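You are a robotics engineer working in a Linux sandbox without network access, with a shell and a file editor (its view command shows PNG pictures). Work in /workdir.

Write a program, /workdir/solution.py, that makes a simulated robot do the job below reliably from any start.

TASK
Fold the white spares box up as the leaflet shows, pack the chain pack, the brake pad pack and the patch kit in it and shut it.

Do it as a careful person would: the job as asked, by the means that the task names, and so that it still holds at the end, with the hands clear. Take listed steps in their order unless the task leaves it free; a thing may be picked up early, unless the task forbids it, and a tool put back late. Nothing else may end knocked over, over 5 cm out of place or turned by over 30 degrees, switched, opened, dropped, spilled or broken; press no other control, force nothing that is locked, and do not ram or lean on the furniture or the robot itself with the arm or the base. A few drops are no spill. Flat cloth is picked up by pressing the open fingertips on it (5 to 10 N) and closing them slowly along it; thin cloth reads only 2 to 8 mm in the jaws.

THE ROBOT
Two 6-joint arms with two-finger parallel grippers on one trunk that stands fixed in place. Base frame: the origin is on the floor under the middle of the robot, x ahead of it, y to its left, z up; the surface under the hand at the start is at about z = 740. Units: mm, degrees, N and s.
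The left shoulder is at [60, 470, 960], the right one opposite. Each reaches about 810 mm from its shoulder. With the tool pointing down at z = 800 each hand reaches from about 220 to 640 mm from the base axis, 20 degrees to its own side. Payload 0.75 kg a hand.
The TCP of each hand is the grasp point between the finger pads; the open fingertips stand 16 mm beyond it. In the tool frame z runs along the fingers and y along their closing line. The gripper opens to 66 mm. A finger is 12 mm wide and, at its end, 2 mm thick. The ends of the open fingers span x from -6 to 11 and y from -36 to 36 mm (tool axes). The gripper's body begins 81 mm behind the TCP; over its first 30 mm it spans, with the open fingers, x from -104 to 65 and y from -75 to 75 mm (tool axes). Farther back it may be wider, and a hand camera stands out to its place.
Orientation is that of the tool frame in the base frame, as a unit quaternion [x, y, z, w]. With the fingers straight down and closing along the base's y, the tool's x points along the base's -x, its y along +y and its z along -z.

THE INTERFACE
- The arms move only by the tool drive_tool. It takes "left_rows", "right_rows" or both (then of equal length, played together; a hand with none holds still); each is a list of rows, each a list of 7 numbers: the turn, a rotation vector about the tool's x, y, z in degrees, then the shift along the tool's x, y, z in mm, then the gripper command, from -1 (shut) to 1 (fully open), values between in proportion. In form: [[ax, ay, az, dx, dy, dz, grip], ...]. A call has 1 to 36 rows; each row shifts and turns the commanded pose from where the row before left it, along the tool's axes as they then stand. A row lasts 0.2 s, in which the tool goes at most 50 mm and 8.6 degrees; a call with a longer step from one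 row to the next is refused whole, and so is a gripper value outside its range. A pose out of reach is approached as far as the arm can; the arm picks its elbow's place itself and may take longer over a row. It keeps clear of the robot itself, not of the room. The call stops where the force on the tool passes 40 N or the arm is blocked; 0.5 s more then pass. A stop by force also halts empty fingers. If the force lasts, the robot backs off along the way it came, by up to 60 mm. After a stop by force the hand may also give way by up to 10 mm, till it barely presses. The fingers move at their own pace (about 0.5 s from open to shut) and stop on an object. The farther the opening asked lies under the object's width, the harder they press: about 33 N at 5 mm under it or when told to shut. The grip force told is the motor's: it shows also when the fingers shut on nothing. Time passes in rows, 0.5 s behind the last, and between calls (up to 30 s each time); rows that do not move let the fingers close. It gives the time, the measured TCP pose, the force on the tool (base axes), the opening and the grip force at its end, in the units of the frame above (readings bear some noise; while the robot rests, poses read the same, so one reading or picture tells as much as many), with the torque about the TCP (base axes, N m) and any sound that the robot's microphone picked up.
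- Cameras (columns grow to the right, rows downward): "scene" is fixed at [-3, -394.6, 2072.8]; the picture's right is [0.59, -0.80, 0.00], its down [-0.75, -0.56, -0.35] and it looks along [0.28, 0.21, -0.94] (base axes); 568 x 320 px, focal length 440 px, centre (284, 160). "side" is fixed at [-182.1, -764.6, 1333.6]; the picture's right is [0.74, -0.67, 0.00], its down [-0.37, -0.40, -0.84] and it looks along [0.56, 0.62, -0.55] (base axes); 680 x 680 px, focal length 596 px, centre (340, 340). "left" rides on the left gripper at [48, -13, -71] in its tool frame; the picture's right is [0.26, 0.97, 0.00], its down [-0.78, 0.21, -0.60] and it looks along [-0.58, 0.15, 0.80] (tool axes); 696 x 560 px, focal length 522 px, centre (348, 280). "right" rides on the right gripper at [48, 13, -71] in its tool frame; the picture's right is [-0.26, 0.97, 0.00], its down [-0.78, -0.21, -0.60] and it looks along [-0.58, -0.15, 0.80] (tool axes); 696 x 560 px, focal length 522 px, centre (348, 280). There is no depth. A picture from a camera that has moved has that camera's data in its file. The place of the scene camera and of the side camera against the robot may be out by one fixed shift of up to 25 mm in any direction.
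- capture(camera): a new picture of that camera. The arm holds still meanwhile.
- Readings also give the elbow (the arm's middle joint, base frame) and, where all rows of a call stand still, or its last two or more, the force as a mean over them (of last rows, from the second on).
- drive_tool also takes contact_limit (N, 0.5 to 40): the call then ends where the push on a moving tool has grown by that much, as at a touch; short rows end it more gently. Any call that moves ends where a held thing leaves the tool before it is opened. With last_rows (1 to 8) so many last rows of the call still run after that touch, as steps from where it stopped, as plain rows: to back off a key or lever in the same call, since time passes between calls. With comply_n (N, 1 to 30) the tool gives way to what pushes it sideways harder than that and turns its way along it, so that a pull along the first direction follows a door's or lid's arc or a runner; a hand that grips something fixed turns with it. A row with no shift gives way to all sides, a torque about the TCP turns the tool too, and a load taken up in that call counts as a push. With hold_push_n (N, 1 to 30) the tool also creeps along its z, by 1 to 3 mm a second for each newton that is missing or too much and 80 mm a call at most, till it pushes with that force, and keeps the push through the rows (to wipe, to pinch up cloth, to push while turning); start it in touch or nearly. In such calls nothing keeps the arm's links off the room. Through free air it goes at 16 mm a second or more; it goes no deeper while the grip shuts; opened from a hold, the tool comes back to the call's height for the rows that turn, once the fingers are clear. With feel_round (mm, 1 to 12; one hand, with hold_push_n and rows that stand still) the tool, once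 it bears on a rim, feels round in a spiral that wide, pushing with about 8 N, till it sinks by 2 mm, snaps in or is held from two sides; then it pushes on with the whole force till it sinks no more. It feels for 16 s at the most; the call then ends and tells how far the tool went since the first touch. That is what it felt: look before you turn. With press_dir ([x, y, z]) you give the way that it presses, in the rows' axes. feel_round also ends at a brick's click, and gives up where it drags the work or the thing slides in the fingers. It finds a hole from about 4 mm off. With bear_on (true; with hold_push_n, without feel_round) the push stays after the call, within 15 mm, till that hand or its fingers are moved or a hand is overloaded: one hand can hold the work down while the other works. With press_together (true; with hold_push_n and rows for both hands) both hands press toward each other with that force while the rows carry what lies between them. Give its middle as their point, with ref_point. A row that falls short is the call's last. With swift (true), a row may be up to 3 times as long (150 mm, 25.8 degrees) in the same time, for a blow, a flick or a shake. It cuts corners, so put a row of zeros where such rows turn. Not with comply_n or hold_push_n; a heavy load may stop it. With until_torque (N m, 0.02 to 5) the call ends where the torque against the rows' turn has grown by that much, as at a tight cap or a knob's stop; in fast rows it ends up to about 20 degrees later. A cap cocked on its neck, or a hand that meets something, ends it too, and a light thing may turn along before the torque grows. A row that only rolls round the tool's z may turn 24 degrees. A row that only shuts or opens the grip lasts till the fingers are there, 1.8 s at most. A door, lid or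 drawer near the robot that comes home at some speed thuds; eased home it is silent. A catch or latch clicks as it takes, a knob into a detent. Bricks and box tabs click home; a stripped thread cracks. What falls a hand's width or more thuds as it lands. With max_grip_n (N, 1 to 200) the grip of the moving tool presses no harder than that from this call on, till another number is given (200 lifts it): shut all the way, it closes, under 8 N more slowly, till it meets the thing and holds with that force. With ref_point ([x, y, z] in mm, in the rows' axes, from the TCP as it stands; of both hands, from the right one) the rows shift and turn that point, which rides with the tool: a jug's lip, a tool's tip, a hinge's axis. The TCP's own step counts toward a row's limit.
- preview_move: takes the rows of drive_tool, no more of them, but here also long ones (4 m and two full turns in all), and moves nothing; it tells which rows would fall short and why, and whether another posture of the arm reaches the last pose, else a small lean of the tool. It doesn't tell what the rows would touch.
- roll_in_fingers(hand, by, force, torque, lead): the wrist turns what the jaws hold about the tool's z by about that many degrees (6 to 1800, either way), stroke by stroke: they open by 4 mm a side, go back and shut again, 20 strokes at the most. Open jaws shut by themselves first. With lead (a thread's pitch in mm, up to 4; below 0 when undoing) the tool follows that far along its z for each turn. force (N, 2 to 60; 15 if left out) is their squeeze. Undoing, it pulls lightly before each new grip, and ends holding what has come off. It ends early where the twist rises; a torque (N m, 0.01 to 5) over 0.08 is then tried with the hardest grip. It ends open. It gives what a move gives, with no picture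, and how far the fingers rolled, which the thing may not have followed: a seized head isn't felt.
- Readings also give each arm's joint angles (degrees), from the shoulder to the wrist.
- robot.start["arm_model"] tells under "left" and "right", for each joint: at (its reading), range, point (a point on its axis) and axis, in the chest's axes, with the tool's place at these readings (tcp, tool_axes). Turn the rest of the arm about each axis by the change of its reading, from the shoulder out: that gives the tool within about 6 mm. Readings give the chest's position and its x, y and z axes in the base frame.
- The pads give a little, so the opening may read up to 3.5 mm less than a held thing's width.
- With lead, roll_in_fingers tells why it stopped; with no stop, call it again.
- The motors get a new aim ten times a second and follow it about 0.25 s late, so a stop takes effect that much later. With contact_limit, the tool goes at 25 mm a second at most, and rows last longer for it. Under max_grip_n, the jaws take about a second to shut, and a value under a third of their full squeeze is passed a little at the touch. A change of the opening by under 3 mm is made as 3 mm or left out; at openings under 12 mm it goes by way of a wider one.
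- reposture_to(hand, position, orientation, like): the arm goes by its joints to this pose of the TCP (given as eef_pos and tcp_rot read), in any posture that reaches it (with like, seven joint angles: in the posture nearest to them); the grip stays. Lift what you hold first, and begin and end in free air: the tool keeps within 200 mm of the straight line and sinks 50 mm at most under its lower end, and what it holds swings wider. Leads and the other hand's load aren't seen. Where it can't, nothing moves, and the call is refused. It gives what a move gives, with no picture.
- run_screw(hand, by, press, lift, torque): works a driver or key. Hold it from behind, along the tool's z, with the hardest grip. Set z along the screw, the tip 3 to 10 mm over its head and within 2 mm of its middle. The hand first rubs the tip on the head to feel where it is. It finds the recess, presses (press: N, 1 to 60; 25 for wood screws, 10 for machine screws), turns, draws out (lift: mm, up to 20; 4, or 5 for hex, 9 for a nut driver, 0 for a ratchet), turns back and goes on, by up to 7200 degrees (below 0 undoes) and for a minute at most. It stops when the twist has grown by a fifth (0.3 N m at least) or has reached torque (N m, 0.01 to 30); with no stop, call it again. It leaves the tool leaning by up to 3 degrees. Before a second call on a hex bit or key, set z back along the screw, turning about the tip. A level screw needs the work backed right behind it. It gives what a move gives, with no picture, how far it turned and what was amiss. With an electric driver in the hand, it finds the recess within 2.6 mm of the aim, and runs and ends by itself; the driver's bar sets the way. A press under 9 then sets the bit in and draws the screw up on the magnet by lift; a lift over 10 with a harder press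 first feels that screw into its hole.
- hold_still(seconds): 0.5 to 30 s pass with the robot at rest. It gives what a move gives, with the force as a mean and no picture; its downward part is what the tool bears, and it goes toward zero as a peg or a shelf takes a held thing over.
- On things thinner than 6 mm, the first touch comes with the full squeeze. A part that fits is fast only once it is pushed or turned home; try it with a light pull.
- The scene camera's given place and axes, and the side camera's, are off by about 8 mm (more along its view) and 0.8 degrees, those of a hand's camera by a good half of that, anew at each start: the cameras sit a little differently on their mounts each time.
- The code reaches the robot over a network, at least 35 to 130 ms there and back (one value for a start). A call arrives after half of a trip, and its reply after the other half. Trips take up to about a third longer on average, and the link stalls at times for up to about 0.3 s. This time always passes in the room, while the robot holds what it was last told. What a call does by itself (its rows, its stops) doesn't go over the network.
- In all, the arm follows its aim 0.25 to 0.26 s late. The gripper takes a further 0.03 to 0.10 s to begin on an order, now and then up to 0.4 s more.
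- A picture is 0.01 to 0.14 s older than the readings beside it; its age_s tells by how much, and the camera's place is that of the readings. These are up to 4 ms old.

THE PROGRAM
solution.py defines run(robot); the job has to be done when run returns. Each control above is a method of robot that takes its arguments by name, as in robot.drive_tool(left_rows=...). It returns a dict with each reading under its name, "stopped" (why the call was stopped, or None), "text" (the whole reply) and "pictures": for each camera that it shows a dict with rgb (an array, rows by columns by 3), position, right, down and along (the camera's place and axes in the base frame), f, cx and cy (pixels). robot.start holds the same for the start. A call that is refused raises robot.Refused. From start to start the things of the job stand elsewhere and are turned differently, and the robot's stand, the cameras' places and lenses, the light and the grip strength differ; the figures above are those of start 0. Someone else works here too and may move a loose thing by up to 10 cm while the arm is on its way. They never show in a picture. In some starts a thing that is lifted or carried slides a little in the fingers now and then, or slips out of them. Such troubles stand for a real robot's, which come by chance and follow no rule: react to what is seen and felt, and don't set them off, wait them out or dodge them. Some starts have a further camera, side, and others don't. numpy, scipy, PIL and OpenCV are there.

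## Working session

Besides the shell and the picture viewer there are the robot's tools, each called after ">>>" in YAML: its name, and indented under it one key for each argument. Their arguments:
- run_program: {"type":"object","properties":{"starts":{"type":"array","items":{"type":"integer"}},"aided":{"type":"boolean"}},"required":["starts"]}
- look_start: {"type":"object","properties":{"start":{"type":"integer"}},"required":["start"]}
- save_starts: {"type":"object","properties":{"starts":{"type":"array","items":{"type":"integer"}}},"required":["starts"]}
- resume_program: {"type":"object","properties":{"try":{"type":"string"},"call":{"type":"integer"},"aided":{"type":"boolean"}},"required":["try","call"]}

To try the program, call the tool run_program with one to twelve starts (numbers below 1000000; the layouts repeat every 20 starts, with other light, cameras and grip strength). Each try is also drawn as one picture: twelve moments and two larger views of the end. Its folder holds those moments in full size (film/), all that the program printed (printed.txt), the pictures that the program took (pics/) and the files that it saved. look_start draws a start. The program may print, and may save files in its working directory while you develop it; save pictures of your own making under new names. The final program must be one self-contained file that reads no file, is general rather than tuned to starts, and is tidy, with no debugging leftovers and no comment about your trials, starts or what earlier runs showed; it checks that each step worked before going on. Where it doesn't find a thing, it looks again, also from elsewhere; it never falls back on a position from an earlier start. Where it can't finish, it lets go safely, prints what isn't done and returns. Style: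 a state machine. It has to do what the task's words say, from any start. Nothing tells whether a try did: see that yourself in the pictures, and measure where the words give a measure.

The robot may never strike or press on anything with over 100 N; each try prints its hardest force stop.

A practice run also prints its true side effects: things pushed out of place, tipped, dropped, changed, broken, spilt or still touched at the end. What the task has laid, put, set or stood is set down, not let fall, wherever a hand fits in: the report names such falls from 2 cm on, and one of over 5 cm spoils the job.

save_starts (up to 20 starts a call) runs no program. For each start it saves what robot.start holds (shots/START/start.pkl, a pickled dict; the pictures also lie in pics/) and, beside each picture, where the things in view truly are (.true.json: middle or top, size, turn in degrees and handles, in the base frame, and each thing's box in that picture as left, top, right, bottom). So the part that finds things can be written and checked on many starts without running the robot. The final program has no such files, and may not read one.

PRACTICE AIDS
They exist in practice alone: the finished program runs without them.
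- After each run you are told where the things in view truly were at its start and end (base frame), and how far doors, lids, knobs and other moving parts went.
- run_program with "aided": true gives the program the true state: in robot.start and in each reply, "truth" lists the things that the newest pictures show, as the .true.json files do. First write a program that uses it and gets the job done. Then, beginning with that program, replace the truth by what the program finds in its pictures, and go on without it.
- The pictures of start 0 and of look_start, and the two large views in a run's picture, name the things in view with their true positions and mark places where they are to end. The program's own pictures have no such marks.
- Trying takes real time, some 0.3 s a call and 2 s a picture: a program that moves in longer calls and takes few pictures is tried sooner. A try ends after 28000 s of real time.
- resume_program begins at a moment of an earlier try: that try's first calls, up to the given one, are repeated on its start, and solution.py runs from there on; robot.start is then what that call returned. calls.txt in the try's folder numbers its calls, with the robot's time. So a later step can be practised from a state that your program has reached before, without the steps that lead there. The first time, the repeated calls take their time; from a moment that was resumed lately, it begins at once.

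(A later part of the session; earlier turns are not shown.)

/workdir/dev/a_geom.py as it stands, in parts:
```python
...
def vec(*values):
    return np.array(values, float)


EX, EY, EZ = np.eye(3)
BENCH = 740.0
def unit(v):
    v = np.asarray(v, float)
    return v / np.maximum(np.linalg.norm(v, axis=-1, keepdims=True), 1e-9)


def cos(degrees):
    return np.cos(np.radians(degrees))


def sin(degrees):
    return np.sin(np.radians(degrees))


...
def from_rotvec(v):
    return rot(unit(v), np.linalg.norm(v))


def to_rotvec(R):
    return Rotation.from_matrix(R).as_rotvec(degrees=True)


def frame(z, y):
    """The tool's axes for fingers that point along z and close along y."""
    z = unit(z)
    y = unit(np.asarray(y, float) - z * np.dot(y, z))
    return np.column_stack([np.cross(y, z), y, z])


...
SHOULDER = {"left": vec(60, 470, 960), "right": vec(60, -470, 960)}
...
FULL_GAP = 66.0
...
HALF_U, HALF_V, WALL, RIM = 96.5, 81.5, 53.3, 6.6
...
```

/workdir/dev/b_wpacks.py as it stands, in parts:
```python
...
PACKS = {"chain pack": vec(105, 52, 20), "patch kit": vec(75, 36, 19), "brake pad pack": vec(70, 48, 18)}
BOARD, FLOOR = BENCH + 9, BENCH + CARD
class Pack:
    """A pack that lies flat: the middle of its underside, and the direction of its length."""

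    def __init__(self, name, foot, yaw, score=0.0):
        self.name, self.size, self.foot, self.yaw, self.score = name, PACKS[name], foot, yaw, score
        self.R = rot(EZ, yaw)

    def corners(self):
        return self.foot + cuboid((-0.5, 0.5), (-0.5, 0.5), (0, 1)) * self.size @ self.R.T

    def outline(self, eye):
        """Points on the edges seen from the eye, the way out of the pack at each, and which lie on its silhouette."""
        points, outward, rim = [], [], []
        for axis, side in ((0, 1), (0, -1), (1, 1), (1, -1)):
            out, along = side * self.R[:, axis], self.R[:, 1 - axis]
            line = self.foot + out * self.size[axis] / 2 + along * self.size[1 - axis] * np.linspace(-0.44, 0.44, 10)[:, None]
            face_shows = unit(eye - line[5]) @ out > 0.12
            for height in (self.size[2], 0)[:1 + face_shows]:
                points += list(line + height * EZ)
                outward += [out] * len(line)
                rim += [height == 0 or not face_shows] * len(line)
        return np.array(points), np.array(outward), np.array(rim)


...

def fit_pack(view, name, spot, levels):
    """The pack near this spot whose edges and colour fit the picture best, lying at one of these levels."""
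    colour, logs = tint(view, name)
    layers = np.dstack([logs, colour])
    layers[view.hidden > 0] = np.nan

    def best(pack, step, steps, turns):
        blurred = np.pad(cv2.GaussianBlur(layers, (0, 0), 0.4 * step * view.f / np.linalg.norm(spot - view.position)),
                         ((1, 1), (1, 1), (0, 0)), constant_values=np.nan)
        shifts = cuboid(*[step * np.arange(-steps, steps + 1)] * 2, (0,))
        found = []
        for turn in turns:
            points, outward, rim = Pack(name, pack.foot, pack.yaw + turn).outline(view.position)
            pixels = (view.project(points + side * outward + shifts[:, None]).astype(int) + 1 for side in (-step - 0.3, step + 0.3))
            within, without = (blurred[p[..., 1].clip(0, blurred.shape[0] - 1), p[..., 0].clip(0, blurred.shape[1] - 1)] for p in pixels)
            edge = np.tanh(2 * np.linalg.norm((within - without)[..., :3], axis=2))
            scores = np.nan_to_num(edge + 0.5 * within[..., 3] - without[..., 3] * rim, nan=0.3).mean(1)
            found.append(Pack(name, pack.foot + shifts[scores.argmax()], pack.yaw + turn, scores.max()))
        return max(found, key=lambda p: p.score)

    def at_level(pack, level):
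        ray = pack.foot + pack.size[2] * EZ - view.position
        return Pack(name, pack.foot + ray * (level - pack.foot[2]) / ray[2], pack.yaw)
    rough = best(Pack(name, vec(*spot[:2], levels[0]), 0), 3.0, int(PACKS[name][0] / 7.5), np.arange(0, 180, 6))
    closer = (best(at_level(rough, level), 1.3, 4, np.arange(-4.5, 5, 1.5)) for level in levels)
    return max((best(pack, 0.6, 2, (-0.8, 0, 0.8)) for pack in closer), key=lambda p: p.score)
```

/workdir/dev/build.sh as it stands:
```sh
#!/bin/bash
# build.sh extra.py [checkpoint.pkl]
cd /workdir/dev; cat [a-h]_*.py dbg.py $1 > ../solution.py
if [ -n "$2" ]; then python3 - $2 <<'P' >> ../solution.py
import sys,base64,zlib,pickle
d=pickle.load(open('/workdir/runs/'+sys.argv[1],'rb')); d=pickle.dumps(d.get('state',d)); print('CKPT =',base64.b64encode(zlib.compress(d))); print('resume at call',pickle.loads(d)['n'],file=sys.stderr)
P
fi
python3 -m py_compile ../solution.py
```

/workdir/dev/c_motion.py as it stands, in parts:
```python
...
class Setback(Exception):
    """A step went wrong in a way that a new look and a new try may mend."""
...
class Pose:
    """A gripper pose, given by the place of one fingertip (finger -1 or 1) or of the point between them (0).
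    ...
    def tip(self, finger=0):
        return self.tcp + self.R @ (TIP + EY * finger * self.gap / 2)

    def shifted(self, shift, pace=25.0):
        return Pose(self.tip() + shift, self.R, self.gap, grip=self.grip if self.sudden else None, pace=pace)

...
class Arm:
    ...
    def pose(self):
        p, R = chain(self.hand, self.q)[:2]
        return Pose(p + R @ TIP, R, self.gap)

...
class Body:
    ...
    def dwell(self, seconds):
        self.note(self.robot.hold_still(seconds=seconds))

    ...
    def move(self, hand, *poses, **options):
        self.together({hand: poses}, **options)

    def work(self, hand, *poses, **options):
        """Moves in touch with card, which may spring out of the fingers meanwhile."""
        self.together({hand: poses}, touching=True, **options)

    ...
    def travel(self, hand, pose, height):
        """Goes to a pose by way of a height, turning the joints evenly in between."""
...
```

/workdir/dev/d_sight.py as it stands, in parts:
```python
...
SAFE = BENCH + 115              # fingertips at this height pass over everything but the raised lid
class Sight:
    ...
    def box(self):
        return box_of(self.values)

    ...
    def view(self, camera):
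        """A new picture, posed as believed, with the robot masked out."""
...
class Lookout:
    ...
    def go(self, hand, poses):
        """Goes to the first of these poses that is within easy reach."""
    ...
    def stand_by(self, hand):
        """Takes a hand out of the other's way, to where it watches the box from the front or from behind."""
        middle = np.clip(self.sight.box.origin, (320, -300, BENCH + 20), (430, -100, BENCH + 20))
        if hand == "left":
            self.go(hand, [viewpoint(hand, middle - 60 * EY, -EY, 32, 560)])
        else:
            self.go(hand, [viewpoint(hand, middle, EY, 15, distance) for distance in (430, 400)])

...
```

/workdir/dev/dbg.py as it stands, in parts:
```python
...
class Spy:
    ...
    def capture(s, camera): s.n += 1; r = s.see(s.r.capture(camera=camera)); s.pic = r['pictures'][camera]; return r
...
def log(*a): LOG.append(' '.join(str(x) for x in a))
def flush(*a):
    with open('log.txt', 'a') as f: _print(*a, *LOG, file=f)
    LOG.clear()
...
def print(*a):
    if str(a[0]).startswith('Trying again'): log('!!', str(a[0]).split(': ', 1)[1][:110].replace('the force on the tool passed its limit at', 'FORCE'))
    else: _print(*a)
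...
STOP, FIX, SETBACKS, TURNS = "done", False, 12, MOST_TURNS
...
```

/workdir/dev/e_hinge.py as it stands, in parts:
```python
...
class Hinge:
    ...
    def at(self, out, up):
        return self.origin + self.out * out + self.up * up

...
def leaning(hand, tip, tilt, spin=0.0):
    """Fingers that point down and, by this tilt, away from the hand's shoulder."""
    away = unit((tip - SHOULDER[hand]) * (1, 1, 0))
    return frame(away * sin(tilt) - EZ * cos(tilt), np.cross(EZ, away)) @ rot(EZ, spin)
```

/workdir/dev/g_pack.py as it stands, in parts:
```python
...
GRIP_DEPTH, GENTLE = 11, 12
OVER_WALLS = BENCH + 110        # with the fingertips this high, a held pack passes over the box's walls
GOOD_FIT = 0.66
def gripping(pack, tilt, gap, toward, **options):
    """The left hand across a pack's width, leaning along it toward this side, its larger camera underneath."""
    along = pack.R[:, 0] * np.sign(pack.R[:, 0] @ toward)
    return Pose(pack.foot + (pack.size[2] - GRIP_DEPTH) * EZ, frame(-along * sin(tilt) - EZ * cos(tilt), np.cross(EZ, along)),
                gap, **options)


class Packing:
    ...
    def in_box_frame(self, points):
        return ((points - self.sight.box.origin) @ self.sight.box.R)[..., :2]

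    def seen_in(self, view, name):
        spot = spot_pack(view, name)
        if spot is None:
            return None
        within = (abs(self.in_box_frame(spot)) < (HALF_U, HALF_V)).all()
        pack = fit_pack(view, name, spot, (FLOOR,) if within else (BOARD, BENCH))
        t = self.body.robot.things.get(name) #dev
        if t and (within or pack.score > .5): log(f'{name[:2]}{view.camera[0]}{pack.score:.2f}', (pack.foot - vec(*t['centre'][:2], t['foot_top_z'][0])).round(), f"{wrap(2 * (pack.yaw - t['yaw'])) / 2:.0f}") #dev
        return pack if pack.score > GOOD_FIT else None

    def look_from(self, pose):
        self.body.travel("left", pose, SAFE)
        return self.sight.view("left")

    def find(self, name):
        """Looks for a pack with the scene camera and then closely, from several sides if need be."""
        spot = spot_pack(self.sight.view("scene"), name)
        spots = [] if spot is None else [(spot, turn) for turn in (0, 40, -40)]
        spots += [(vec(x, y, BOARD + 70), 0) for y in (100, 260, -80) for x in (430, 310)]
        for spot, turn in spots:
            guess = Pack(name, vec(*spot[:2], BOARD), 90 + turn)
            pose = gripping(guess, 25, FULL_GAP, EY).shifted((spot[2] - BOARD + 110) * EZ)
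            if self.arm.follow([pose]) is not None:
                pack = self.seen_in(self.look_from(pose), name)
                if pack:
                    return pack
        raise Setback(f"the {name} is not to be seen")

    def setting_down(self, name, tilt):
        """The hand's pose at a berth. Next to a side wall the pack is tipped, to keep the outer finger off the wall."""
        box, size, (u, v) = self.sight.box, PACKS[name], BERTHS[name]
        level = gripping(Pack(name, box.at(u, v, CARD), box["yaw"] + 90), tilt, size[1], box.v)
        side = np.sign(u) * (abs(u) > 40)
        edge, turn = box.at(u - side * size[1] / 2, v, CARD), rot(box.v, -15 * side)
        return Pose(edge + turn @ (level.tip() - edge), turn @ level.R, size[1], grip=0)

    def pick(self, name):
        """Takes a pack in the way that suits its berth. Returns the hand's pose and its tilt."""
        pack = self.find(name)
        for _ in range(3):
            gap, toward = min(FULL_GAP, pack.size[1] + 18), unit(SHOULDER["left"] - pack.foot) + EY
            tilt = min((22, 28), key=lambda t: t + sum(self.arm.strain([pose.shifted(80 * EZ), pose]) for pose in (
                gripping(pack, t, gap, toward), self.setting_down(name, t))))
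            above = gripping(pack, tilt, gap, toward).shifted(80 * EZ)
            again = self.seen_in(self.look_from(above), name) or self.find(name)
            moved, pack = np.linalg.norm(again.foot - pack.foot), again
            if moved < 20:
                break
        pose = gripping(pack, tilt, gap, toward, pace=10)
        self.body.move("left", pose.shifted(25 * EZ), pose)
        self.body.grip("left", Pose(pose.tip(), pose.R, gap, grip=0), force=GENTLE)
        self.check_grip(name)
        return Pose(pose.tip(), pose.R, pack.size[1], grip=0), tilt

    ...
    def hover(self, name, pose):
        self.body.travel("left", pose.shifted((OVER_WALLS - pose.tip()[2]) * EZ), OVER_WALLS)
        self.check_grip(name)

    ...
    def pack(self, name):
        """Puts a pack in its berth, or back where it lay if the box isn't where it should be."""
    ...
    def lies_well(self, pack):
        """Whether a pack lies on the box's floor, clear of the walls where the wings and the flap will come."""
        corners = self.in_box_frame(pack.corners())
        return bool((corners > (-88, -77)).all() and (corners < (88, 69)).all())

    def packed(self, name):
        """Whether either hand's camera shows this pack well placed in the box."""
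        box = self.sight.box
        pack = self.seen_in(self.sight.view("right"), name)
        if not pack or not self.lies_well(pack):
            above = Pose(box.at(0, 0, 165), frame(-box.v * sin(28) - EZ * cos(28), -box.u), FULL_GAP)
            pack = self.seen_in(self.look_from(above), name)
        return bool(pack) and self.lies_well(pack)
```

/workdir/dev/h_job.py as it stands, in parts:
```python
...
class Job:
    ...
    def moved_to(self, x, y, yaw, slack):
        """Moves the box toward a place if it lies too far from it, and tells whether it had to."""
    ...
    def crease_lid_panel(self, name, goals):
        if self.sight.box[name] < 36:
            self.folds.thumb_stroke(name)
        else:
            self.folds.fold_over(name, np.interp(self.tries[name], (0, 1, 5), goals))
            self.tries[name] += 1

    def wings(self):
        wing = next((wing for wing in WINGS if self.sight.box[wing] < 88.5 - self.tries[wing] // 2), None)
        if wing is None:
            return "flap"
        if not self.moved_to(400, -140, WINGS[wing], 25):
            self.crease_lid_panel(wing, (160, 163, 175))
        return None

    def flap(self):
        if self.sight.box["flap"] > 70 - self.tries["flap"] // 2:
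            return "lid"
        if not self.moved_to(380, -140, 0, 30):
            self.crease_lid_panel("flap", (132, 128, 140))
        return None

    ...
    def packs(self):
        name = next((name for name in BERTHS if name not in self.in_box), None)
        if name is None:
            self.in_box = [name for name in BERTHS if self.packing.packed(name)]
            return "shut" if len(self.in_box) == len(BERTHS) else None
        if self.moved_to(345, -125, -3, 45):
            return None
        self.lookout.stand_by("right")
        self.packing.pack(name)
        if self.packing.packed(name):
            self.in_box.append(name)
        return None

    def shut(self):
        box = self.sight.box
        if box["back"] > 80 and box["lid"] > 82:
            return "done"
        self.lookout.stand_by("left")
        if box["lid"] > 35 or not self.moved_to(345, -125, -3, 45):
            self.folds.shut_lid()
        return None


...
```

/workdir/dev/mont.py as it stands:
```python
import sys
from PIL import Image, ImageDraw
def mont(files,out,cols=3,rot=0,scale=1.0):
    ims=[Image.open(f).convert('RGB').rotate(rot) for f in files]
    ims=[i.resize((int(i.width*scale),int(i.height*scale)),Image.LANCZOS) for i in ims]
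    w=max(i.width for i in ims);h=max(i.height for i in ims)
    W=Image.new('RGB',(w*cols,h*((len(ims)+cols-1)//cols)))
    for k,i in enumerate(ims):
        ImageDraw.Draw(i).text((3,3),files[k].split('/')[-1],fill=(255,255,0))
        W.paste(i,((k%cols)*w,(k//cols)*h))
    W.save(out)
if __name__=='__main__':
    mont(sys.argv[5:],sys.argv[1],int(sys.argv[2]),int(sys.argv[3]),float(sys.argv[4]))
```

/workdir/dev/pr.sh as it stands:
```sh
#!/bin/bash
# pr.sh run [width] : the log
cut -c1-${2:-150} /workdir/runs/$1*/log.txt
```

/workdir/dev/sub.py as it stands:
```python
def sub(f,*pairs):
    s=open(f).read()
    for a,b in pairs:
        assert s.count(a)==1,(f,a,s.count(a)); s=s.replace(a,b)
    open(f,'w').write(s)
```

```bash
cd /workdir/dev; cat > picsat.py <<'E'
"""picsat.py out RUN call... : the pictures that these capture calls took"""
import sys,glob,re
from mont import mont
out,files=sys.argv[1],[]
for spec in sys.argv[2:]:
    run,calls=spec.split('/'); d=glob.glob(f'/workdir/runs/{run}*')[0]
    caps=[int(l.split()[0]) for l in open(d+'/calls.txt') if 'capture' in l]
    pics=sorted(glob.glob(d+'/pics/*.png'),key=lambda p:int(p.split('/')[-1].split('_')[0]))
    pics=pics[len(pics)-len(caps):]
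    files+=[pics[min(range(len(caps)),key=lambda i:abs(caps[i]-int(c)))] for c in calls.split(',')]
print(files); mont(files,out,3,0,0.62)
E
sed -n 515,524p ../runs/100_start25/calls.txt | grep capt | tr '\n' ' '; sed -n 567,578p ../runs/100_start32/calls.txt | grep capt | tr '\n' ' '; python3 picsat.py /tmp/m.png 100_start25/503,505,521 100_start32/557,559,574
```

```text
516 1248.4 s capture 517 1248.5 s capture 518 1249.7 s capture 520 1257.2 s capture 522 1259.1 s capture 568 1360.7 s capture 569 1360.8 s capture 571 1362.2 s capture 574 1371.6 s capture 576 1373.4 s capture ['/workdir/runs/100_start25/pics/557_left.png', '/workdir/runs/100_start25/pics/559_left.png', '/workdir/runs/100_start25/pics/574_left.png', '/workdir/runs/100_start32/pics/613_left.png', '/workdir/runs/100_start32/pics/615_left.png', '/workdir/runs/100_start32/pics/630_left.png']
```

View /tmp/m.png

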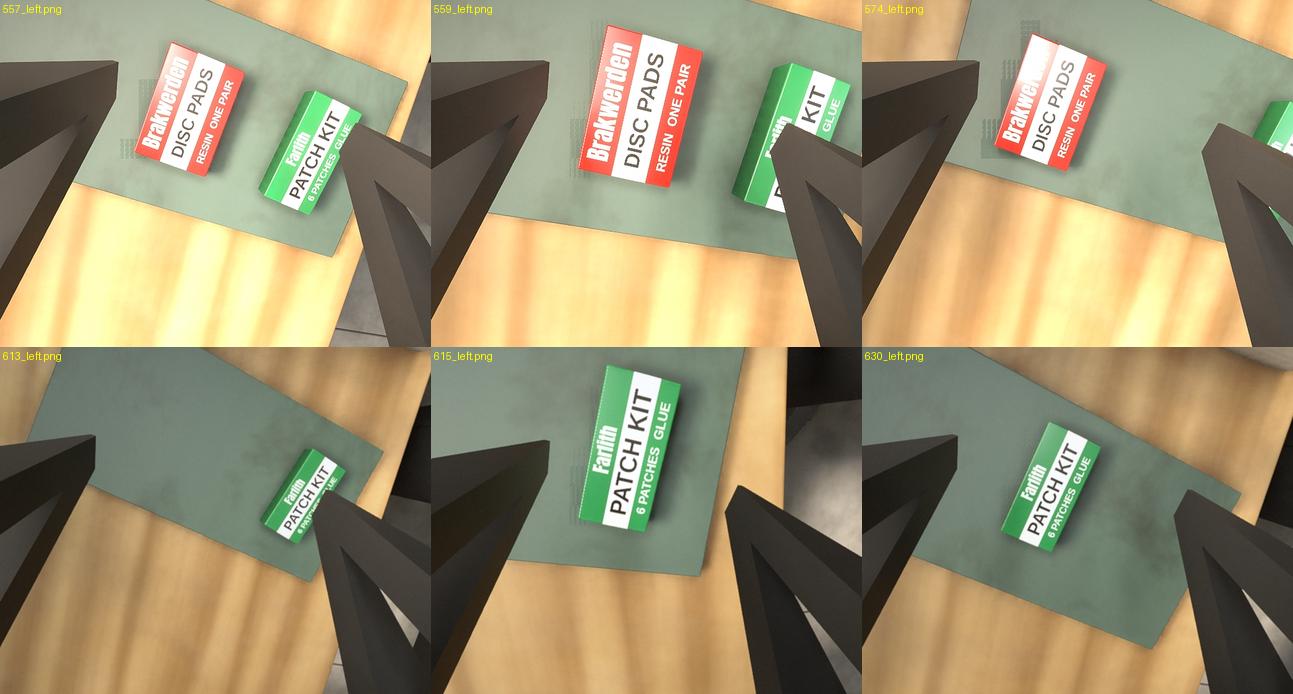

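```bash
cd /workdir/dev; cat > /tmp/e.py <<'E'
from sub import sub
sub('h_job.py',
('self.crease_lid_panel(wing, (160, 163, 175))','self.crease_lid_panel(wing, (158, 159, 172))'),
('''self.sight.box["flap"] > 70 - self.tries["flap"] // 2''','''self.sight.box["flap"] > 66 - self.tries["flap"] // 2'''),
('''self.crease_lid_panel("flap", (132, 128, 140))''','''self.crease_lid_panel("flap", (126, 124, 138))'''),
('''        if box["back"] > 80 and box["lid"] > 82:
''','''        if box["back"] > 80 and box["back"] + box["lid"] > 172 and box["flap"] > 55:
'''))
sub('g_pack.py',
('OVER_WALLS = BENCH + 110 ','OVER_WALLS = BENCH + 92  '),
('(FLOOR,) if within','(FLOOR, FLOOR + 19) if within'),
('''        return bool((corners > (-88, -77)).all() and (corners < (88, 69)).all())''',
'''        return bool(pack.foot[2] < FLOOR + 5 and (corners > (-88, -77)).all() and (corners < (88, 69)).all())'''))
E
PYTHONPATH=. python3 /tmp/e.py
cat > z.py <<'E'
STOP='shut'; TURNS=14
DROPS={'chain pack':[0.62], 'brake pad pack':[0.5], 'patch kit':[0.8]}
def begin(job):
    P=job.packing; hover=P.hover
    def dropping(name,pose):
        if DROPS.get(name):
            t=DROPS[name].pop(0); a=P.arm.aim; b=pose.shifted((OVER_WALLS-pose.tip()[2])*EZ)
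            p=Pose(a.tip()+t*(b.tip()-a.tip()), a.R@from_rotvec(t*to_rotvec(a.R.T@b.R)), a.gap, grip=0)
            job.body.move('left',p); job.body.work('left',Pose(p.tip(),p.R,a.gap,grip=a.gap+10)); job.body.dwell(1)
            job.body.robot.capture('right'); t=job.body.robot.things[name]
            flush('DROP',name,P.in_box_frame(p.tip()).round(),'->',P.in_box_frame(vec(*t['centre'])).round(),t['centre'][2],'tilt',t.get('tilt'))
            raise Setback('dropped')
        return hover(name,pose)
    P.hover=dropping
E
./build.sh z.py 100_start41/ck_packs.pkl
```

```text
resume at call 481
```

>>> resume_program:
  try: "100_start41"
  call: 481
  aided: true

```text
start 41: the program ran to its end; ended at 1355 s after 119 calls; force stops 0; side effects: none; picture: runs/101_start41/film.png
truly, at the start (base frame, mm): white spares box middle [431.0, -94.0, 741.0], turned 152.0 degrees; chain pack middle [488.0, 261.0, 759.0], turned -96.0 degrees; white spares box inside top [430.0, -96.0, 743.0], turned 152.0 degrees; brake pad pack middle [400.0, 273.0, 758.0], turned -99.0 degrees; patch kit middle [316.0, 284.0, 758.0], turned -103.0 degrees; spares board middle [400.0, 273.0, 744.0], turned -97.0 degrees; white spares box right side middle [322.0, -37.0, 741.0], turned to 0.0 degrees (shut 90.0, open 0.0); white spares box right back ear middle [272.0, -132.0, 741.0], turned to 0.0 degrees (shut 90.0, open 0.0); white spares box right front ear middle [372.0, 58.0, 741.0], turned to -0.0 degrees (shut 90.0, open 0.0); white spares box back wall middle [380.0, -190.0, 741.0], turned to -0.0 degrees (shut 90.0, open 0.0); white spares box front wall middle [481.0, 2.0, 741.0], turned to -0.0 degrees (shut 90.0, open 0.0); white spares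 box right lid wing middle [231.0, -231.0, 741.0], turned to 0.0 degrees (shut 90.0, open 0.0); white spares box wall top middle [495.0, 28.0, 741.0], turned to -0.0 degrees (shut 90.0, open 0.0); white spares box inner wall middle [509.0, 54.0, 741.0], turned to -0.0 degrees (shut 90.0, open 0.0); white spares box lid middle [332.0, -281.0, 741.0], turned to -0.0 degrees (shut 90.0, open 0.0); white spares box left side middle [540.0, -152.0, 741.0], turned to 0.0 degrees (shut 90.0, open 0.0)
truly, at the end (base frame, mm): white spares box middle [350.0, -122.0, 741.0], turned 178.0 degrees; chain pack middle [401.0, -124.0, 753.0], turned -92.0 degrees; white spares box inside top [350.0, -123.0, 743.0], turned 178.0 degrees; brake pad pack middle [293.0, -115.0, 752.0], turned -90.0 degrees; patch kit middle [346.0, -111.0, 752.0], turned 88.0 degrees; white spares box lid flap middle [341.0, -348.0, 897.0], turned to 76.5 degrees (shut 90.0, open 0.0); white spares box right lid wing middle [253.0, -286.0, 845.0], turned to 93.7 degrees (shut 90.0, open 0.0); white spares box lid middle [343.0, -301.0, 827.0], turned to -0.1 degrees (shut 90.0, open 0.0); white spares box left lid wing middle [434.0, -293.0, 845.0], turned to 94.4 degrees (shut 90.0, open 0.0); white spares box back wall middle [346.0, -223.0, 759.0], turned to 41.3 degrees (shut 90.0, open 0.0); white spares box right back ear middle [279.0, -196.0, 768.0], turned to 92.3 degrees (shut 90.0, open 0.0); white spares box left back ear middle [414.0, -201.0, 768.0], turned to 93.2 degrees (shut 90.0, open 0.0); spares board middle [400.0, 272.0, 744.0], turned -97.0 degrees; white spares box right side middle [253.0, -118.0, 768.0], turned to 89.3 degrees (shut 90.0, open 0.0); white spares box wall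 top middle [353.0, -43.0, 795.0], turned to 84.7 degrees (shut 90.0, open 0.0); white spares box left side middle [446.0, -125.0, 768.0], turned to 90.5 degrees (shut 90.0, open 0.0)
truly, parts that move: white spares box right side turns from 90 (shut) to 0 (open) degrees: 0 at the start, 0 to 147.3 on the way, 89.3 at the end; white spares box right back ear turns from 90 (shut) to 0 (open) degrees: 0 at the start, -26.8 to 158.3 on the way, 92.3 at the end; white spares box right front ear turns from 90 (shut) to 0 (open) degrees: -0 at the start, -26.5 to 149.9 on the way, 89.6 at the end; white spares box back wall turns from 90 (shut) to 0 (open) degrees: -0 at the start, -0.9 to 90.6 on the way, 41.3 at the end; white spares box front wall turns from 90 (shut) to 0 (open) degrees: -0 at the start, -1.9 to 90.5 on the way, 89.5 at the end; white spares box right lid wing turns from 90 (shut) to 0 (open) degrees: 0 at the start, 0 to 157.4 on the way, 93.7 at the end; white spares box wall top turns from 90 (shut) to 0 (open) degrees: -0 at the start, -0.1 to 132.8 on the way, 84.7 at the end; white spares box inner wall turns from 90 (shut) to 0 (open) degrees: -0 at the start, -0 to 105.7 on the way, 94.5 at the end
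The box is folded, packed and shut.
```

```bash
cd /workdir/dev; ./pr.sh 101_start41 420
```

```text
DROP chain pack [ 79. 148.] -> [ 75. 148.] 750.0 tilt 0 chl1.16 [-2.  0.  0.] 0 chl1.14 [-2.  0.  0.] 0
498  >  | !! dropped
DROP brake pad pack [ -7. 201.] -> [ -6. 201.] 749.0 tilt 0 chl1.02 [-2. -1.  0.] -0 chl1.15 [-2. -0.  0.] -0 err [ 0.3 -0.5 -0.2] g51.9 chr0.92 [-1.  0.  0.] 0 brl1.05 [-1.  0.  0.] 0 brl1.13 [-1.  0.  0.] 0
536  >  | !! dropped
DROP patch kit [-11.  87.] -> [ 24. 139.] 749.0 tilt 180 brl1.14 [-3. -0.  0.] 0 brl1.07 [-2.  0.  0.] 0 err [ 1.7 -1.5  3.3] g47.2 brr1.12 [-2. -1.  0.] -1 pal0.92 [-2. -0.  0.] 1 pal1.07 [-1. -1.  0.] 0
574  >  | !! dropped
== shut @598 t=1344 pal0.88 [-2. -0.  0.] 0 pal1.00 [-2. -1.  0.] 0 err [-0.3  0.8 -0.6] g35.5 par0.94 [-0.  0.  0.] -0 chr0.96 [-1.  1.  0.] -0 brr1.09 [-1.  0.  0.] 0 par0.94 [-0.  0.  0.] -0
== done @598 t=1344
x=350 y=-122 yaw=-2 NS=89 NBE=92 NFE=90 back=41 front=90 NW=94 rim=85 inner=94 FS=90 FW=94 FBE=93 flap=76 FFE=90
```

```bash
cd /workdir/dev; cat > z.py <<'E'
STOP='shut'; TURNS=22; SETBACKS=20
DROPS={'chain pack':[(60,92),(50,55)], 'brake pad pack':[(-40,72),(20,20)], 'patch kit':[(0,68),(-30,10)]}
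def begin(job):
    P=job.packing; hover=P.hover
    def dropping(name,pose):
        if DROPS.get(name):
            b=job.sight.box.at(*DROPS[name].pop(0),OVER_WALLS-BENCH); p=Pose(b,pose.R,pose.gap,grip=0)
            job.body.travel('left',p,OVER_WALLS); job.body.work('left',Pose(p.tip(),p.R,p.gap,grip=p.gap+10)); job.body.dwell(1)
            job.body.robot.capture('right'); t=job.body.robot.things[name]
            flush('DROP',name,P.in_box_frame(p.tip()).round(),'->',P.in_box_frame(vec(*t['centre'])).round(),t['centre'][2],'tilt',t.get('tilt'))
            raise Setback('dropped')
        return hover(name,pose)
    P.hover=dropping
E
./build.sh z.py 100_start41/ck_packs.pkl
```

```text
resume at call 481
```

>>> resume_program:
  try: "100_start41"
  call: 481
  aided: true

```text
start 41: the program ran to its end; ended at 1764 s after 353 calls; force stops 0; side effects: patch kit was let fall 5 cm into its place; picture: runs/102_start41/film.png
truly, at the start (base frame, mm): white spares box middle [431.0, -94.0, 741.0], turned 152.0 degrees; chain pack middle [488.0, 261.0, 759.0], turned -96.0 degrees; white spares box inside top [430.0, -96.0, 743.0], turned 152.0 degrees; brake pad pack middle [400.0, 273.0, 758.0], turned -99.0 degrees; patch kit middle [316.0, 284.0, 758.0], turned -103.0 degrees; spares board middle [400.0, 273.0, 744.0], turned -97.0 degrees; white spares box right side middle [322.0, -37.0, 741.0], turned to 0.0 degrees (shut 90.0, open 0.0); white spares box right back ear middle [272.0, -132.0, 741.0], turned to 0.0 degrees (shut 90.0, open 0.0); white spares box right front ear middle [372.0, 58.0, 741.0], turned to -0.0 degrees (shut 90.0, open 0.0); white spares box back wall middle [380.0, -190.0, 741.0], turned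 to -0.0 degrees (shut 90.0, open 0.0); white spares box front wall middle [481.0, 2.0, 741.0], turned to -0.0 degrees (shut 90.0, open 0.0); white spares box right lid wing middle [231.0, -231.0, 741.0], turned to 0.0 degrees (shut 90.0, open 0.0); white spares box wall top middle [495.0, 28.0, 741.0], turned to -0.0 degrees (shut 90.0, open 0.0); white spares box inner wall middle [509.0, 54.0, 741.0], turned to -0.0 degrees (shut 90.0, open 0.0); white spares box lid middle [332.0, -281.0, 741.0], turned to -0.0 degrees (shut 90.0, open 0.0); white spares box left side middle [540.0, -152.0, 741.0], turned to 0.0 degrees (shut 90.0, open 0.0)
truly, at the end (base frame, mm): white spares box middle [353.0, -150.0, 741.0], turned 177.0 degrees; chain pack middle [417.0, -151.0, 753.0], turned -91.0 degrees; white spares box inside top [353.0, -152.0, 743.0], turned 177.0 degrees; brake pad pack middle [299.0, -139.0, 752.0], turned 92.0 degrees; patch kit middle [352.0, -145.0, 752.0], turned 88.0 degrees; white spares box lid flap middle [339.0, -389.0, 884.0], turned to 76.5 degrees (shut 90.0, open 0.0); white spares box right lid wing middle [252.0, -321.0, 837.0], turned to 93.6 degrees (shut 90.0, open 0.0); white spares box lid middle [342.0, -336.0, 819.0], turned to -1.0 degrees (shut 90.0, open 0.0); white spares box left lid wing middle [433.0, -332.0, 837.0], turned to 94.3 degrees (shut 90.0, open 0.0); white spares box back wall middle [347.0, -253.0, 758.0], turned to 37.2 degrees (shut 90.0, open 0.0); white spares box right back ear middle [281.0, -223.0, 768.0], turned to 92.2 degrees (shut 90.0, open 0.0); white spares box left back ear middle [416.0, -231.0, 768.0], turned to 93.0 degrees (shut 90.0, open 0.0); spares board middle [400.0, 273.0,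 744.0], turned -97.0 degrees; white spares box right side middle [257.0, -145.0, 768.0], turned to 89.1 degrees (shut 90.0, open 0.0); white spares box wall top middle [358.0, -72.0, 795.0], turned to 87.9 degrees (shut 90.0, open 0.0); white spares box left side middle [450.0, -156.0, 768.0], turned to 89.1 degrees (shut 90.0, open 0.0)
truly, parts that move: white spares box right side turns from 90 (shut) to 0 (open) degrees: 0 at the start, 0 to 89.3 on the way, 89.1 at the end; white spares box right back ear turns from 90 (shut) to 0 (open) degrees: 0 at the start, 0 to 92.3 on the way, 92.2 at the end; white spares box right front ear turns from 90 (shut) to 0 (open) degrees: -0 at the start, -0 to 89.6 on the way, 89.6 at the end; white spares box back wall turns from 90 (shut) to 0 (open) degrees: -0 at the start, -0 to 41.6 on the way, 37.2 at the end; white spares box front wall turns from 90 (shut) to 0 (open) degrees: -0 at the start, -0 to 89.5 on the way, 89.5 at the end; white spares box right lid wing turns from 90 (shut) to 0 (open) degrees: 0 at the start, 0 to 93.7 on the way, 93.6 at the end; white spares box wall top turns from 90 (shut) to 0 (open) degrees: -0 at the start, -0 to 87.9 on the way, 87.9 at the end; white spares box inner wall turns from 90 (shut) to 0 (open) degrees: -0 at the start, -0 to 94.6 on the way, 91.3 at the end
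Not done: pack the three spares; shut the box.
```

```bash
cd /workdir/dev; ./pr.sh 102_start41 330
```

```text
DROP chain pack [60. 92.] -> [55. 87.] 782.0 tilt 41 chl1.16 [-2. -0.  0.] 0 chl1.13 [-2. -0.  0.] 0
497  > x=343 y=-144 yaw=-5 | !! dropped
DROP chain pack [50. 55.] -> [57. 49.] 794.0 tilt 62 chl0.74 [-3.  2.  9.] 1 chl0.79 [ 0. -9.  3.] 4
519  > rim=87 inner=92 | !! dropped
DROP brake pad pack [-40.  72.] -> [-43.   2.] 752.0 tilt 180 chl0.86 [-2.  7.  0.] 1 chl0.76 [ 2.  3. 19.] -0 err [4.1 0.9 3.6] g51.9 chr0.89 [-3. -1.  0.] 0 brl0.93 [-2. -1.  0.] 0 brl1.05 [-1. -1.  0.] -1
556  > back=38 | !! dropped
579  >  | brl1.35 [-3.  1.  0.] -1 brl1.39 [-2.  1.  0.] -0 err [ 1.2 -1.4  4. ] g47.2 !! a pose is out of reach
589 carry  > x=348 y=-129 
DROP patch kit [ 0. 68.] -> [ -1. -13.] 752.0 tilt 180 brl1.36 [-3.  1.  0.] 0 brl1.40 [-3.  1.  0.] 0 err [ 1.6 -0.5  0. ] g47.2 brr1.11 [-0.  1.  0.] -0 pal0.91 [-3.  1.  0.] 0 pal1.00 [-2. -1.  0.] 0
624  >  | !! dropped
640  >  | pal1.04 [-1.  1.  0.] 0 pal1.11 [-1.  1.  0.] 0 g30.8N6 !! the patch kit is not squarely between the fingers
657  > y=-135 | pal1.18 [-2.  0.  0.] 0 pal1.18 [-1.  0.  0.] 0 g41.7N7 !! the patch kit is not squarely between the fingers
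684  > y=-140 | pal0.82 [-2.  3.  0.] -1 pal1.12 [-1.  1.  0.] 0 g0.0N1 !! the patch kit is not squarely between the fingers
711  > x=353 | pal0.75 [-1.  2.  0.] 0 pal1.10 [-1.  1.  0.] -0 g0.0N3 !! the patch kit is not squarely between the fingers
729  > y=-148 | pal1.07 [-1.  1.  0.] -0 pal1.10 [-1.  1.  0.] 0 g30.4N8 !! the patch kit is not squarely between the fingers
754  >  | pal0.78 [-1.  3.  0.] -0 pal1.21 [-0.  1.  0.] 0 g0.0N5 !! the patch kit is not squarely between the fingers
DROP patch kit [-30.  10.] -> [-32.   9.] 770.0 tilt 180 pal1.06 [-0.  1.  0.] -0 pal1.08 [-1.  1.  0.] -0
776  >  | !! dropped
801  >  | pal1.16 [-1.  0.  1.] 0 pal1.17 [-1. -0.  1.] -0 err [ 1.6 -2.5  3.5] g35.5 par1.00 [-2.  1.  0.] -1 chr0.86 [-1.  2.  0.] 0 !! a pose is out of reach
808  >  | chr0.88 [-1.  2.  0.] 0 !! a pose is out of reach
814  >  | chr0.90 [-2.  1.  0.] 1 !! a pose is out of reach
820  >  | chr0.88 [-1.  2.  0.] 0 !! a pose is out of reach
826  >  | chr0.89 [-2.  1.  0.] 1 !! a pose is out of reach
x=353 y=-150 yaw=-3 NS=89 NBE=92 NFE=90 back=37 front=90 NW=94 rim=88 inner=91 FS=89 FW=94 FBE=93 flap=76 FFE=90 chr0.86 [-1.  2.  0.] 0 !! a pose is out of reach
```

```bash
cd /workdir/dev; cat > /tmp/e.py <<'E'
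from sub import sub
sub('h_job.py',
('''        if self.moved_to(345, -125, -3, 45):
            return None
        self.lookout.stand_by("right")
        self.packing.pack(name)
''','''        if self.moved_to(345, -125, -3, 25):
            return None
        self.lookout.stand_by("right")
        self.tries[name] += 1
        if self.tries[name] <= 3 or not self.packing.packed(name):
            self.packing.pack(name)
'''))
sub('g_pack.py',
('''    def seen_in(self, view, name):''','''    def over_floor(self, point):
        return (abs(self.in_box_frame(point)) < (HALF_U, HALF_V)).all()

    def seen_in(self, view, name):'''),
('''        within = (abs(self.in_box_frame(spot)) < (HALF_U, HALF_V)).all()
''','''        within = self.over_floor(spot)
'''),
('''            gap, toward = min(FULL_GAP, pack.size[1] + 18), unit(SHOULDER["left"] - pack.foot) + EY
''','''            gap = min(FULL_GAP, pack.size[1] + (9 if self.over_floor(pack.foot) else 18))
            toward = unit(SHOULDER["left"] - pack.foot) + EY
'''),
('''        if not pack or not self.lies_well(pack):
            above = Pose(box.at(0, 0, 165), frame(-box.v * sin(28) - EZ * cos(28), -box.u), FULL_GAP)
            pack = self.seen_in(self.look_from(above), name)
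''','''        above = [Pose(box.at(0, v, 165), frame(-box.v * sin(28) - EZ * cos(28), -box.u), FULL_GAP) for v in (0, 30, 60)]
        if not (pack and self.lies_well(pack)) and self.lookout.go("left", above):
            pack = self.seen_in(self.sight.view("left"), name)
'''))
E
PYTHONPATH=. python3 /tmp/e.py; sed -i "s/^DROPS=.*/DROPS={'chain pack':[(75,0)], 'brake pad pack':[(-85,20),(10,30)], 'patch kit':[(0,66),(30,100)]}/" z.py; sed -i "s/STOP='shut'/STOP='done'/" z.py; ./build.sh z.py 100_start41/ck_packs.pkl
```

```text
resume at call 481
```

>>> resume_program:
  try: "100_start41"
  call: 481
  aided: true

```text
start 41: the program ran to its end; ended at 1925 s after 445 calls; force stops 0; side effects: chain pack was let fall 5 cm into its place; picture: runs/103_start41/film.png
truly, at the start (base frame, mm): white spares box middle [431.0, -94.0, 741.0], turned 152.0 degrees; chain pack middle [488.0, 261.0, 759.0], turned -96.0 degrees; white spares box inside top [430.0, -96.0, 743.0], turned 152.0 degrees; brake pad pack middle [400.0, 273.0, 758.0], turned -99.0 degrees; patch kit middle [316.0, 284.0, 758.0], turned -103.0 degrees; spares board middle [400.0, 273.0, 744.0], turned -97.0 degrees; white spares box right side middle [322.0, -37.0, 741.0], turned to 0.0 degrees (shut 90.0, open 0.0); white spares box right back ear middle [272.0, -132.0, 741.0], turned to 0.0 degrees (shut 90.0, open 0.0); white spares box right front ear middle [372.0, 58.0, 741.0], turned to -0.0 degrees (shut 90.0, open 0.0); white spares box back wall middle [380.0, -190.0, 741.0], turned to -0.0 degrees (shut 90.0, open 0.0); white spares box front wall middle [481.0, 2.0, 741.0], turned to -0.0 degrees (shut 90.0, open 0.0); white spares box right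 lid wing middle [231.0, -231.0, 741.0], turned to 0.0 degrees (shut 90.0, open 0.0); white spares box wall top middle [495.0, 28.0, 741.0], turned to -0.0 degrees (shut 90.0, open 0.0); white spares box inner wall middle [509.0, 54.0, 741.0], turned to -0.0 degrees (shut 90.0, open 0.0); white spares box lid middle [332.0, -281.0, 741.0], turned to -0.0 degrees (shut 90.0, open 0.0); white spares box left side middle [540.0, -152.0, 741.0], turned to 0.0 degrees (shut 90.0, open 0.0)
truly, at the end (base frame, mm): white spares box middle [349.0, -121.0, 741.0], turned 178.0 degrees; chain pack middle [413.0, -122.0, 769.0], turned -89.0 degrees; white spares box inside top [348.0, -123.0, 743.0], turned 178.0 degrees; brake pad pack middle [400.0, 273.0, 758.0], turned -99.0 degrees; patch kit middle [316.0, 284.0, 758.0], turned -103.0 degrees; white spares box lid flap middle [340.0, -348.0, 896.0], turned to 76.5 degrees (shut 90.0, open 0.0); white spares box wall top middle [351.0, -43.0, 795.0], turned to 84.6 degrees (shut 90.0, open 0.0); white spares box right front ear middle [284.0, -40.0, 768.0], turned to 89.6 degrees (shut 90.0, open 0.0); white spares box inner wall middle [351.0, -46.0, 769.0], turned to 94.6 degrees (shut 90.0, open 0.0); white spares box front wall middle [351.0, -39.0, 768.0], turned to 89.5 degrees (shut 90.0, open 0.0); white spares box right side middle [252.0, -118.0, 768.0], turned to 89.3 degrees (shut 90.0, open 0.0); white spares box right lid wing middle [252.0, -286.0, 844.0], turned to 93.7 degrees (shut 90.0, open 0.0); white spares box lid middle [342.0, -301.0, 826.0], turned to -0.2 degrees (shut 90.0, open 0.0); white spares box left front ear middle [418.0, -45.0, 768.0], turned to 89.6 degrees (shut 90.0, open 0.0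); white spares box right back ear middle [278.0, -196.0, 768.0], turned to 92.3 degrees (shut 90.0, open 0.0); white spares box left lid wing middle [433.0, -293.0, 844.0], turned to 94.4 degrees (shut 90.0, open 0.0)
truly, parts that move: white spares box right side turns from 90 (shut) to 0 (open) degrees: 0 at the start, 0 to 89.3 on the way, 89.3 at the end; white spares box right back ear turns from 90 (shut) to 0 (open) degrees: 0 at the start, 0 to 92.3 on the way, 92.3 at the end; white spares box right front ear turns from 90 (shut) to 0 (open) degrees: -0 at the start, -0 to 89.6 on the way, 89.6 at the end; white spares box back wall turns from 90 (shut) to 0 (open) degrees: -0 at the start, -0 to 41.6 on the way, 41 at the end; white spares box front wall turns from 90 (shut) to 0 (open) degrees: -0 at the start, -0 to 89.5 on the way, 89.5 at the end; white spares box right lid wing turns from 90 (shut) to 0 (open) degrees: 0 at the start, 0 to 93.7 on the way, 93.7 at the end; white spares box wall top turns from 90 (shut) to 0 (open) degrees: -0 at the start, -0 to 84.6 on the way, 84.6 at the end; white spares box inner wall turns from 90 (shut) to 0 (open) degrees: -0 at the start, -0 to 94.6 on the way, 94.6 at the end
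```

```bash
cd /workdir/dev; ./pr.sh 103_start41 260
```

```text
DROP chain pack [75.  0.] -> [64.  3.] 769.0 tilt 90 chl1.16 [-2. -0.  0.] 0 chl1.13 [-2. -0.  0.] 0
498  >  | !! dropped
518  >  | chl0.44 [27. -8. 19.] 54 !! the chain pack is not to be seen
538  >  | chl0.43 [26. -9. 19.] 54 !! the chain pack is not to be seen
561  >  | chr0.43 [15.  8.  0.] -5 chl0.53 [ 4. -7.  0.] -0 chl0.47 [15.  2.  0.] -3 !! the chain pack is not to be seen
584  >  | chr0.45 [16.  8.  0.] -3 chl0.55 [ 2. -3. 19.] 0 chl0.44 [44. -7. 19.] 78 !! the chain pack is not to be seen
607  >  | chr0.43 [16.  9.  0.] -3 chl0.55 [ 4. -8.  0.] -1 chl0.47 [28.  5. 19.] 90 !! the chain pack is not to be seen
630  >  | chr0.44 [16. 10.  0.] -5 chl0.53 [ 4. -8.  0.] -1 chl0.45 [34.  5.  0.] 90 !! the chain pack is not to be seen
653  >  | chr0.42 [24. 37.  0.] -0 chl0.54 [ 4. -7.  0.] -1 chl0.43 [26. -5. 19.] 54 !! the chain pack is not to be seen
676  >  | chr0.43 [16.  8.  0.] -3 chl0.53 [ 4. -7.  0.] -0 chl0.47 [28.  6. 19.] -89 !! the chain pack is not to be seen
699  >  | chr0.44 [16.  9.  0.] -4 chl0.52 [ 8. -8.  0.] 6 chl0.45 [ 3.  0. 19.] -11 !! the chain pack is not to be seen
722  >  | chr0.44 [16.  8.  0.] -2 chl0.56 [12. -7.  0.] 1 chl0.49 [ 7. 23. 19.] 2 !! the chain pack is not to be seen
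745  >  | chr0.46 [16.  8.  0.] -3 chl0.56 [ 4. -7.  0.] -0 chl0.50 [ 7. 20. 19.] 0 !! the chain pack is not to be seen
768  >  | chr0.44 [16.  8.  0.] -4 chl0.54 [ 3. -8.  0.] -1 chl0.43 [ 30. -21.  19.] 61 !! the chain pack is not to be seen
791  >  | chr0.42 [25. 37.  0.] 0 chl0.56 [ 3. -4. 19.] -0 chl0.43 [26. -1. 19.] 54 !! the chain pack is not to be seen
814  >  | chr0.44 [16.  9.  0.] -5 chl0.55 [ 3. -2. 19.] 1 chl0.43 [26. -5. 19.] 54 !! the chain pack is not to be seen
837  >  | chr0.42 [24. 35.  0.] 1 chl0.55 [12. -7.  0.] -0 chl0.50 [ 8.  8. 19.] -0 !! the chain pack is not to be seen
860  >  | chr0.41 [24. 35.  0.] 2 chl0.57 [12. -7.  0.] 1 chl0.44 [ 27. -10.  19.] 54 !! the chain pack is not to be seen
883  >  | chr0.43 [16.  8.  0.] -3 chl0.53 [ 4. -8.  0.] -0 chl0.43 [26. -5. 19.] 54 !! the chain pack is not to be seen
906  >  | chr0.46 [16.  7.  0.] -3 chl0.55 [ 3. -4. 19.] -0 chl0.47 [ 3.  0. 19.] -10 !! the chain pack is not to be seen
x=349 y=-121 yaw=-2 NS=89 NBE=92 NFE=90 back=41 front=90 NW=94 rim=85 inner=95 FS=90 FW=94 FBE=93 flap=76 FFE=90 chr0.45 [16.  9.  0.] -4 chl0.53 [ 4. -8.  0.] -0 chl0.44 [26. -6. 19.] 54 !! the chain pack is not to be seen
```

```bash
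cd /workdir/dev; cat > /tmp/e.py <<'E'
from sub import sub
sub('b_wpacks.py',
('''    """A pack that lies flat: the middle of its underside, and the direction of its length."""

    def __init__(self, name, foot, yaw, score=0.0):
        self.name, self.size, self.foot, self.yaw, self.score = name, PACKS[name], foot, yaw, score
''','''    """A pack as it rests: its length, width and height, the middle of its underside and the direction of its length."""

    def __init__(self, size, foot, yaw, score=0.0):
        self.size, self.foot, self.yaw, self.score = size, foot, yaw, score
'''),
('def fit_pack(view, name, spot, levels):','def fit_pack(view, name, size, spot, levels):'),
('Pack(name, pack.foot, pack.yaw + turn)','Pack(size, pack.foot, pack.yaw + turn)'),
('Pack(name, pack.foot + shifts','Pack(size, pack.foot + shifts'),
('Pack(name, pack.foot + ray','Pack(size, pack.foot + ray'),
('''best(Pack(name, vec(*spot[:2], levels[0]), 0), 3.0, int(PACKS[name][0] / 7.5)''','''best(Pack(size, vec(*spot[:2], levels[0]), 0), 3.0, int(size[0] / 7.5)'''),
('lying at one of these levels','resting at one of these levels'))
sub('g_pack.py',
('''    def seen_in(self, view, name):''','''    def seen_in(self, view, name, on_its_side=False):'''),
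('''        pack = fit_pack(view, name, spot, (FLOOR, FLOOR + 19) if within else (BOARD, BENCH))
''','''        size = PACKS[name][[0, 2, 1]] if on_its_side else PACKS[name]
        pack = fit_pack(view, name, size, spot, (FLOOR, FLOOR + 19)[:2 - on_its_side] if within else (BOARD, BENCH))
'''),
('''log(f'{name[:2]}{view.camera[0]}{pack.score:.2f}',''','''log(f'{name[:2]}{view.camera[0]}{"S" * on_its_side}{pack.score:.2f}','''),
('''        for spot, turn in spots:
            guess = Pack(name, vec(*spot[:2], BOARD), 90 + turn)
''','''        standing = []
        for spot, turn in spots:
            guess = Pack(PACKS[name], vec(*spot[:2], BOARD), 90 + turn)
'''),
('''                pack = self.seen_in(self.look_from(pose), name)
                if pack:
                    return pack
        raise Setback(f"the {name} is not to be seen")
''','''                view = self.look_from(pose)
                pack = self.seen_in(view, name)
                if pack:
                    return pack
                standing.append(self.seen_in(view, name, on_its_side=True))
        if any(standing):
            self.topple(max(filter(None, standing), key=lambda pack: pack.score))
            raise Setback(f"the {name} stood on its side")
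        raise Setback(f"the {name} is not to be seen")

    def topple(self, pack):
        """Lays a pack that stands on its side flat again, by dragging its top toward where there is room."""
        room = self.sight.box.origin if self.over_floor(pack.foot) else vec(400, 150, BENCH)
        across, top = pack.R[:, 1] * np.sign(pack.R[:, 1] @ (room - pack.foot)), pack.foot + pack.size[2] * EZ
        R = leaning("left", top, 22, 180)
        self.body.travel("left", Pose(top + 15 * EZ, R, 8), SAFE)
        self.body.work("left", Pose(top, R, 8, push=-6 * EZ, pace=5), Pose(top + 40 * across - 6 * EZ, R, 8, push=-4 * EZ, pace=8),
                       Pose(top + 40 * across + 40 * EZ, R, 8))
'''),
('gripping(Pack(name, box.at','gripping(Pack(size, box.at'))
E
PYTHONPATH=. python3 /tmp/e.py; sed -i "s/TURNS=22/TURNS=13/" z.py; ./build.sh z.py 100_start41/ck_packs.pkl
```

```text
resume at call 481
```

>>> resume_program:
  try: "100_start41"
  call: 481
  aided: true

```text
start 41: the program ran to its end; ended at 1674 s after 289 calls; force stops 0; side effects: chain pack was let fall 4 cm into its place; picture: runs/104_start41/film.png
truly, at the start (base frame, mm): white spares box middle [431.0, -94.0, 741.0], turned 152.0 degrees; chain pack middle [488.0, 261.0, 759.0], turned -96.0 degrees; white spares box inside top [430.0, -96.0, 743.0], turned 152.0 degrees; brake pad pack middle [400.0, 273.0, 758.0], turned -99.0 degrees; patch kit middle [316.0, 284.0, 758.0], turned -103.0 degrees; spares board middle [400.0, 273.0, 744.0], turned -97.0 degrees; white spares box right side middle [322.0, -37.0, 741.0], turned to 0.0 degrees (shut 90.0, open 0.0); white spares box right back ear middle [272.0, -132.0, 741.0], turned to 0.0 degrees (shut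 90.0, open 0.0); white spares box right front ear middle [372.0, 58.0, 741.0], turned to -0.0 degrees (shut 90.0, open 0.0); white spares box back wall middle [380.0, -190.0, 741.0], turned to -0.0 degrees (shut 90.0, open 0.0); white spares box front wall middle [481.0, 2.0, 741.0], turned to -0.0 degrees (shut 90.0, open 0.0); white spares box right lid wing middle [231.0, -231.0, 741.0], turned to 0.0 degrees (shut 90.0, open 0.0); white spares box wall top middle [495.0, 28.0, 741.0], turned to -0.0 degrees (shut 90.0, open 0.0); white spares box inner wall middle [509.0, 54.0, 741.0], turned to -0.0 degrees (shut 90.0, open 0.0); white spares box lid middle [332.0, -281.0, 741.0], turned to -0.0 degrees (shut 90.0, open 0.0); white spares box left side middle [540.0, -152.0, 741.0], turned to 0.0 degrees (shut 90.0, open 0.0)
truly, at the end (base frame, mm): white spares box middle [348.0, -121.0, 741.0], turned 178.0 degrees; chain pack middle [410.0, -120.0, 769.0], turned -88.0 degrees; white spares box inside top [348.0, -123.0, 743.0], turned 178.0 degrees; brake pad pack middle [400.0, 273.0, 758.0], turned -99.0 degrees; patch kit middle [316.0, 284.0, 758.0], turned -103.0 degrees; white spares box lid flap middle [340.0, -348.0, 896.0], turned to 76.5 degrees (shut 90.0, open 0.0); white spares box right lid wing middle [252.0, -286.0, 844.0], turned to 93.7 degrees (shut 90.0, open 0.0); white spares box lid middle [342.0, -300.0, 826.0], turned to -0.2 degrees (shut 90.0, open 0.0); white spares box left lid wing middle [433.0, -293.0, 844.0], turned to 94.4 degrees (shut 90.0, open 0.0); white spares box back wall middle [345.0, -223.0, 759.0], turned to 41.0 degrees (shut 90.0, open 0.0); white spares box right back ear middle [278.0, -196.0, 768.0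], turned to 92.3 degrees (shut 90.0, open 0.0); white spares box left back ear middle [413.0, -200.0, 768.0], turned to 93.2 degrees (shut 90.0, open 0.0); spares board middle [400.0, 273.0, 744.0], turned -97.0 degrees; white spares box right side middle [252.0, -118.0, 768.0], turned to 89.3 degrees (shut 90.0, open 0.0); white spares box wall top middle [351.0, -43.0, 795.0], turned to 84.6 degrees (shut 90.0, open 0.0); white spares box left side middle [445.0, -124.0, 768.0], turned to 90.4 degrees (shut 90.0, open 0.0)
truly, parts that move: white spares box right side turns from 90 (shut) to 0 (open) degrees: 0 at the start, 0 to 89.3 on the way, 89.3 at the end; white spares box right back ear turns from 90 (shut) to 0 (open) degrees: 0 at the start, 0 to 92.3 on the way, 92.3 at the end; white spares box right front ear turns from 90 (shut) to 0 (open) degrees: -0 at the start, -0 to 89.6 on the way, 89.6 at the end; white spares box back wall turns from 90 (shut) to 0 (open) degrees: -0 at the start, -0 to 41.6 on the way, 41 at the end; white spares box front wall turns from 90 (shut) to 0 (open) degrees: -0 at the start, -0 to 89.5 on the way, 89.5 at the end; white spares box right lid wing turns from 90 (shut) to 0 (open) degrees: 0 at the start, 0 to 93.7 on the way, 93.7 at the end; white spares box wall top turns from 90 (shut) to 0 (open) degrees: -0 at the start, -0 to 84.6 on the way, 84.6 at the end; white spares box inner wall turns from 90 (shut) to 0 (open) degrees: -0 at the start, -0 to 94.6 on the way, 94.6 at the end
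Not done: pack the three spares; shut the box.
```

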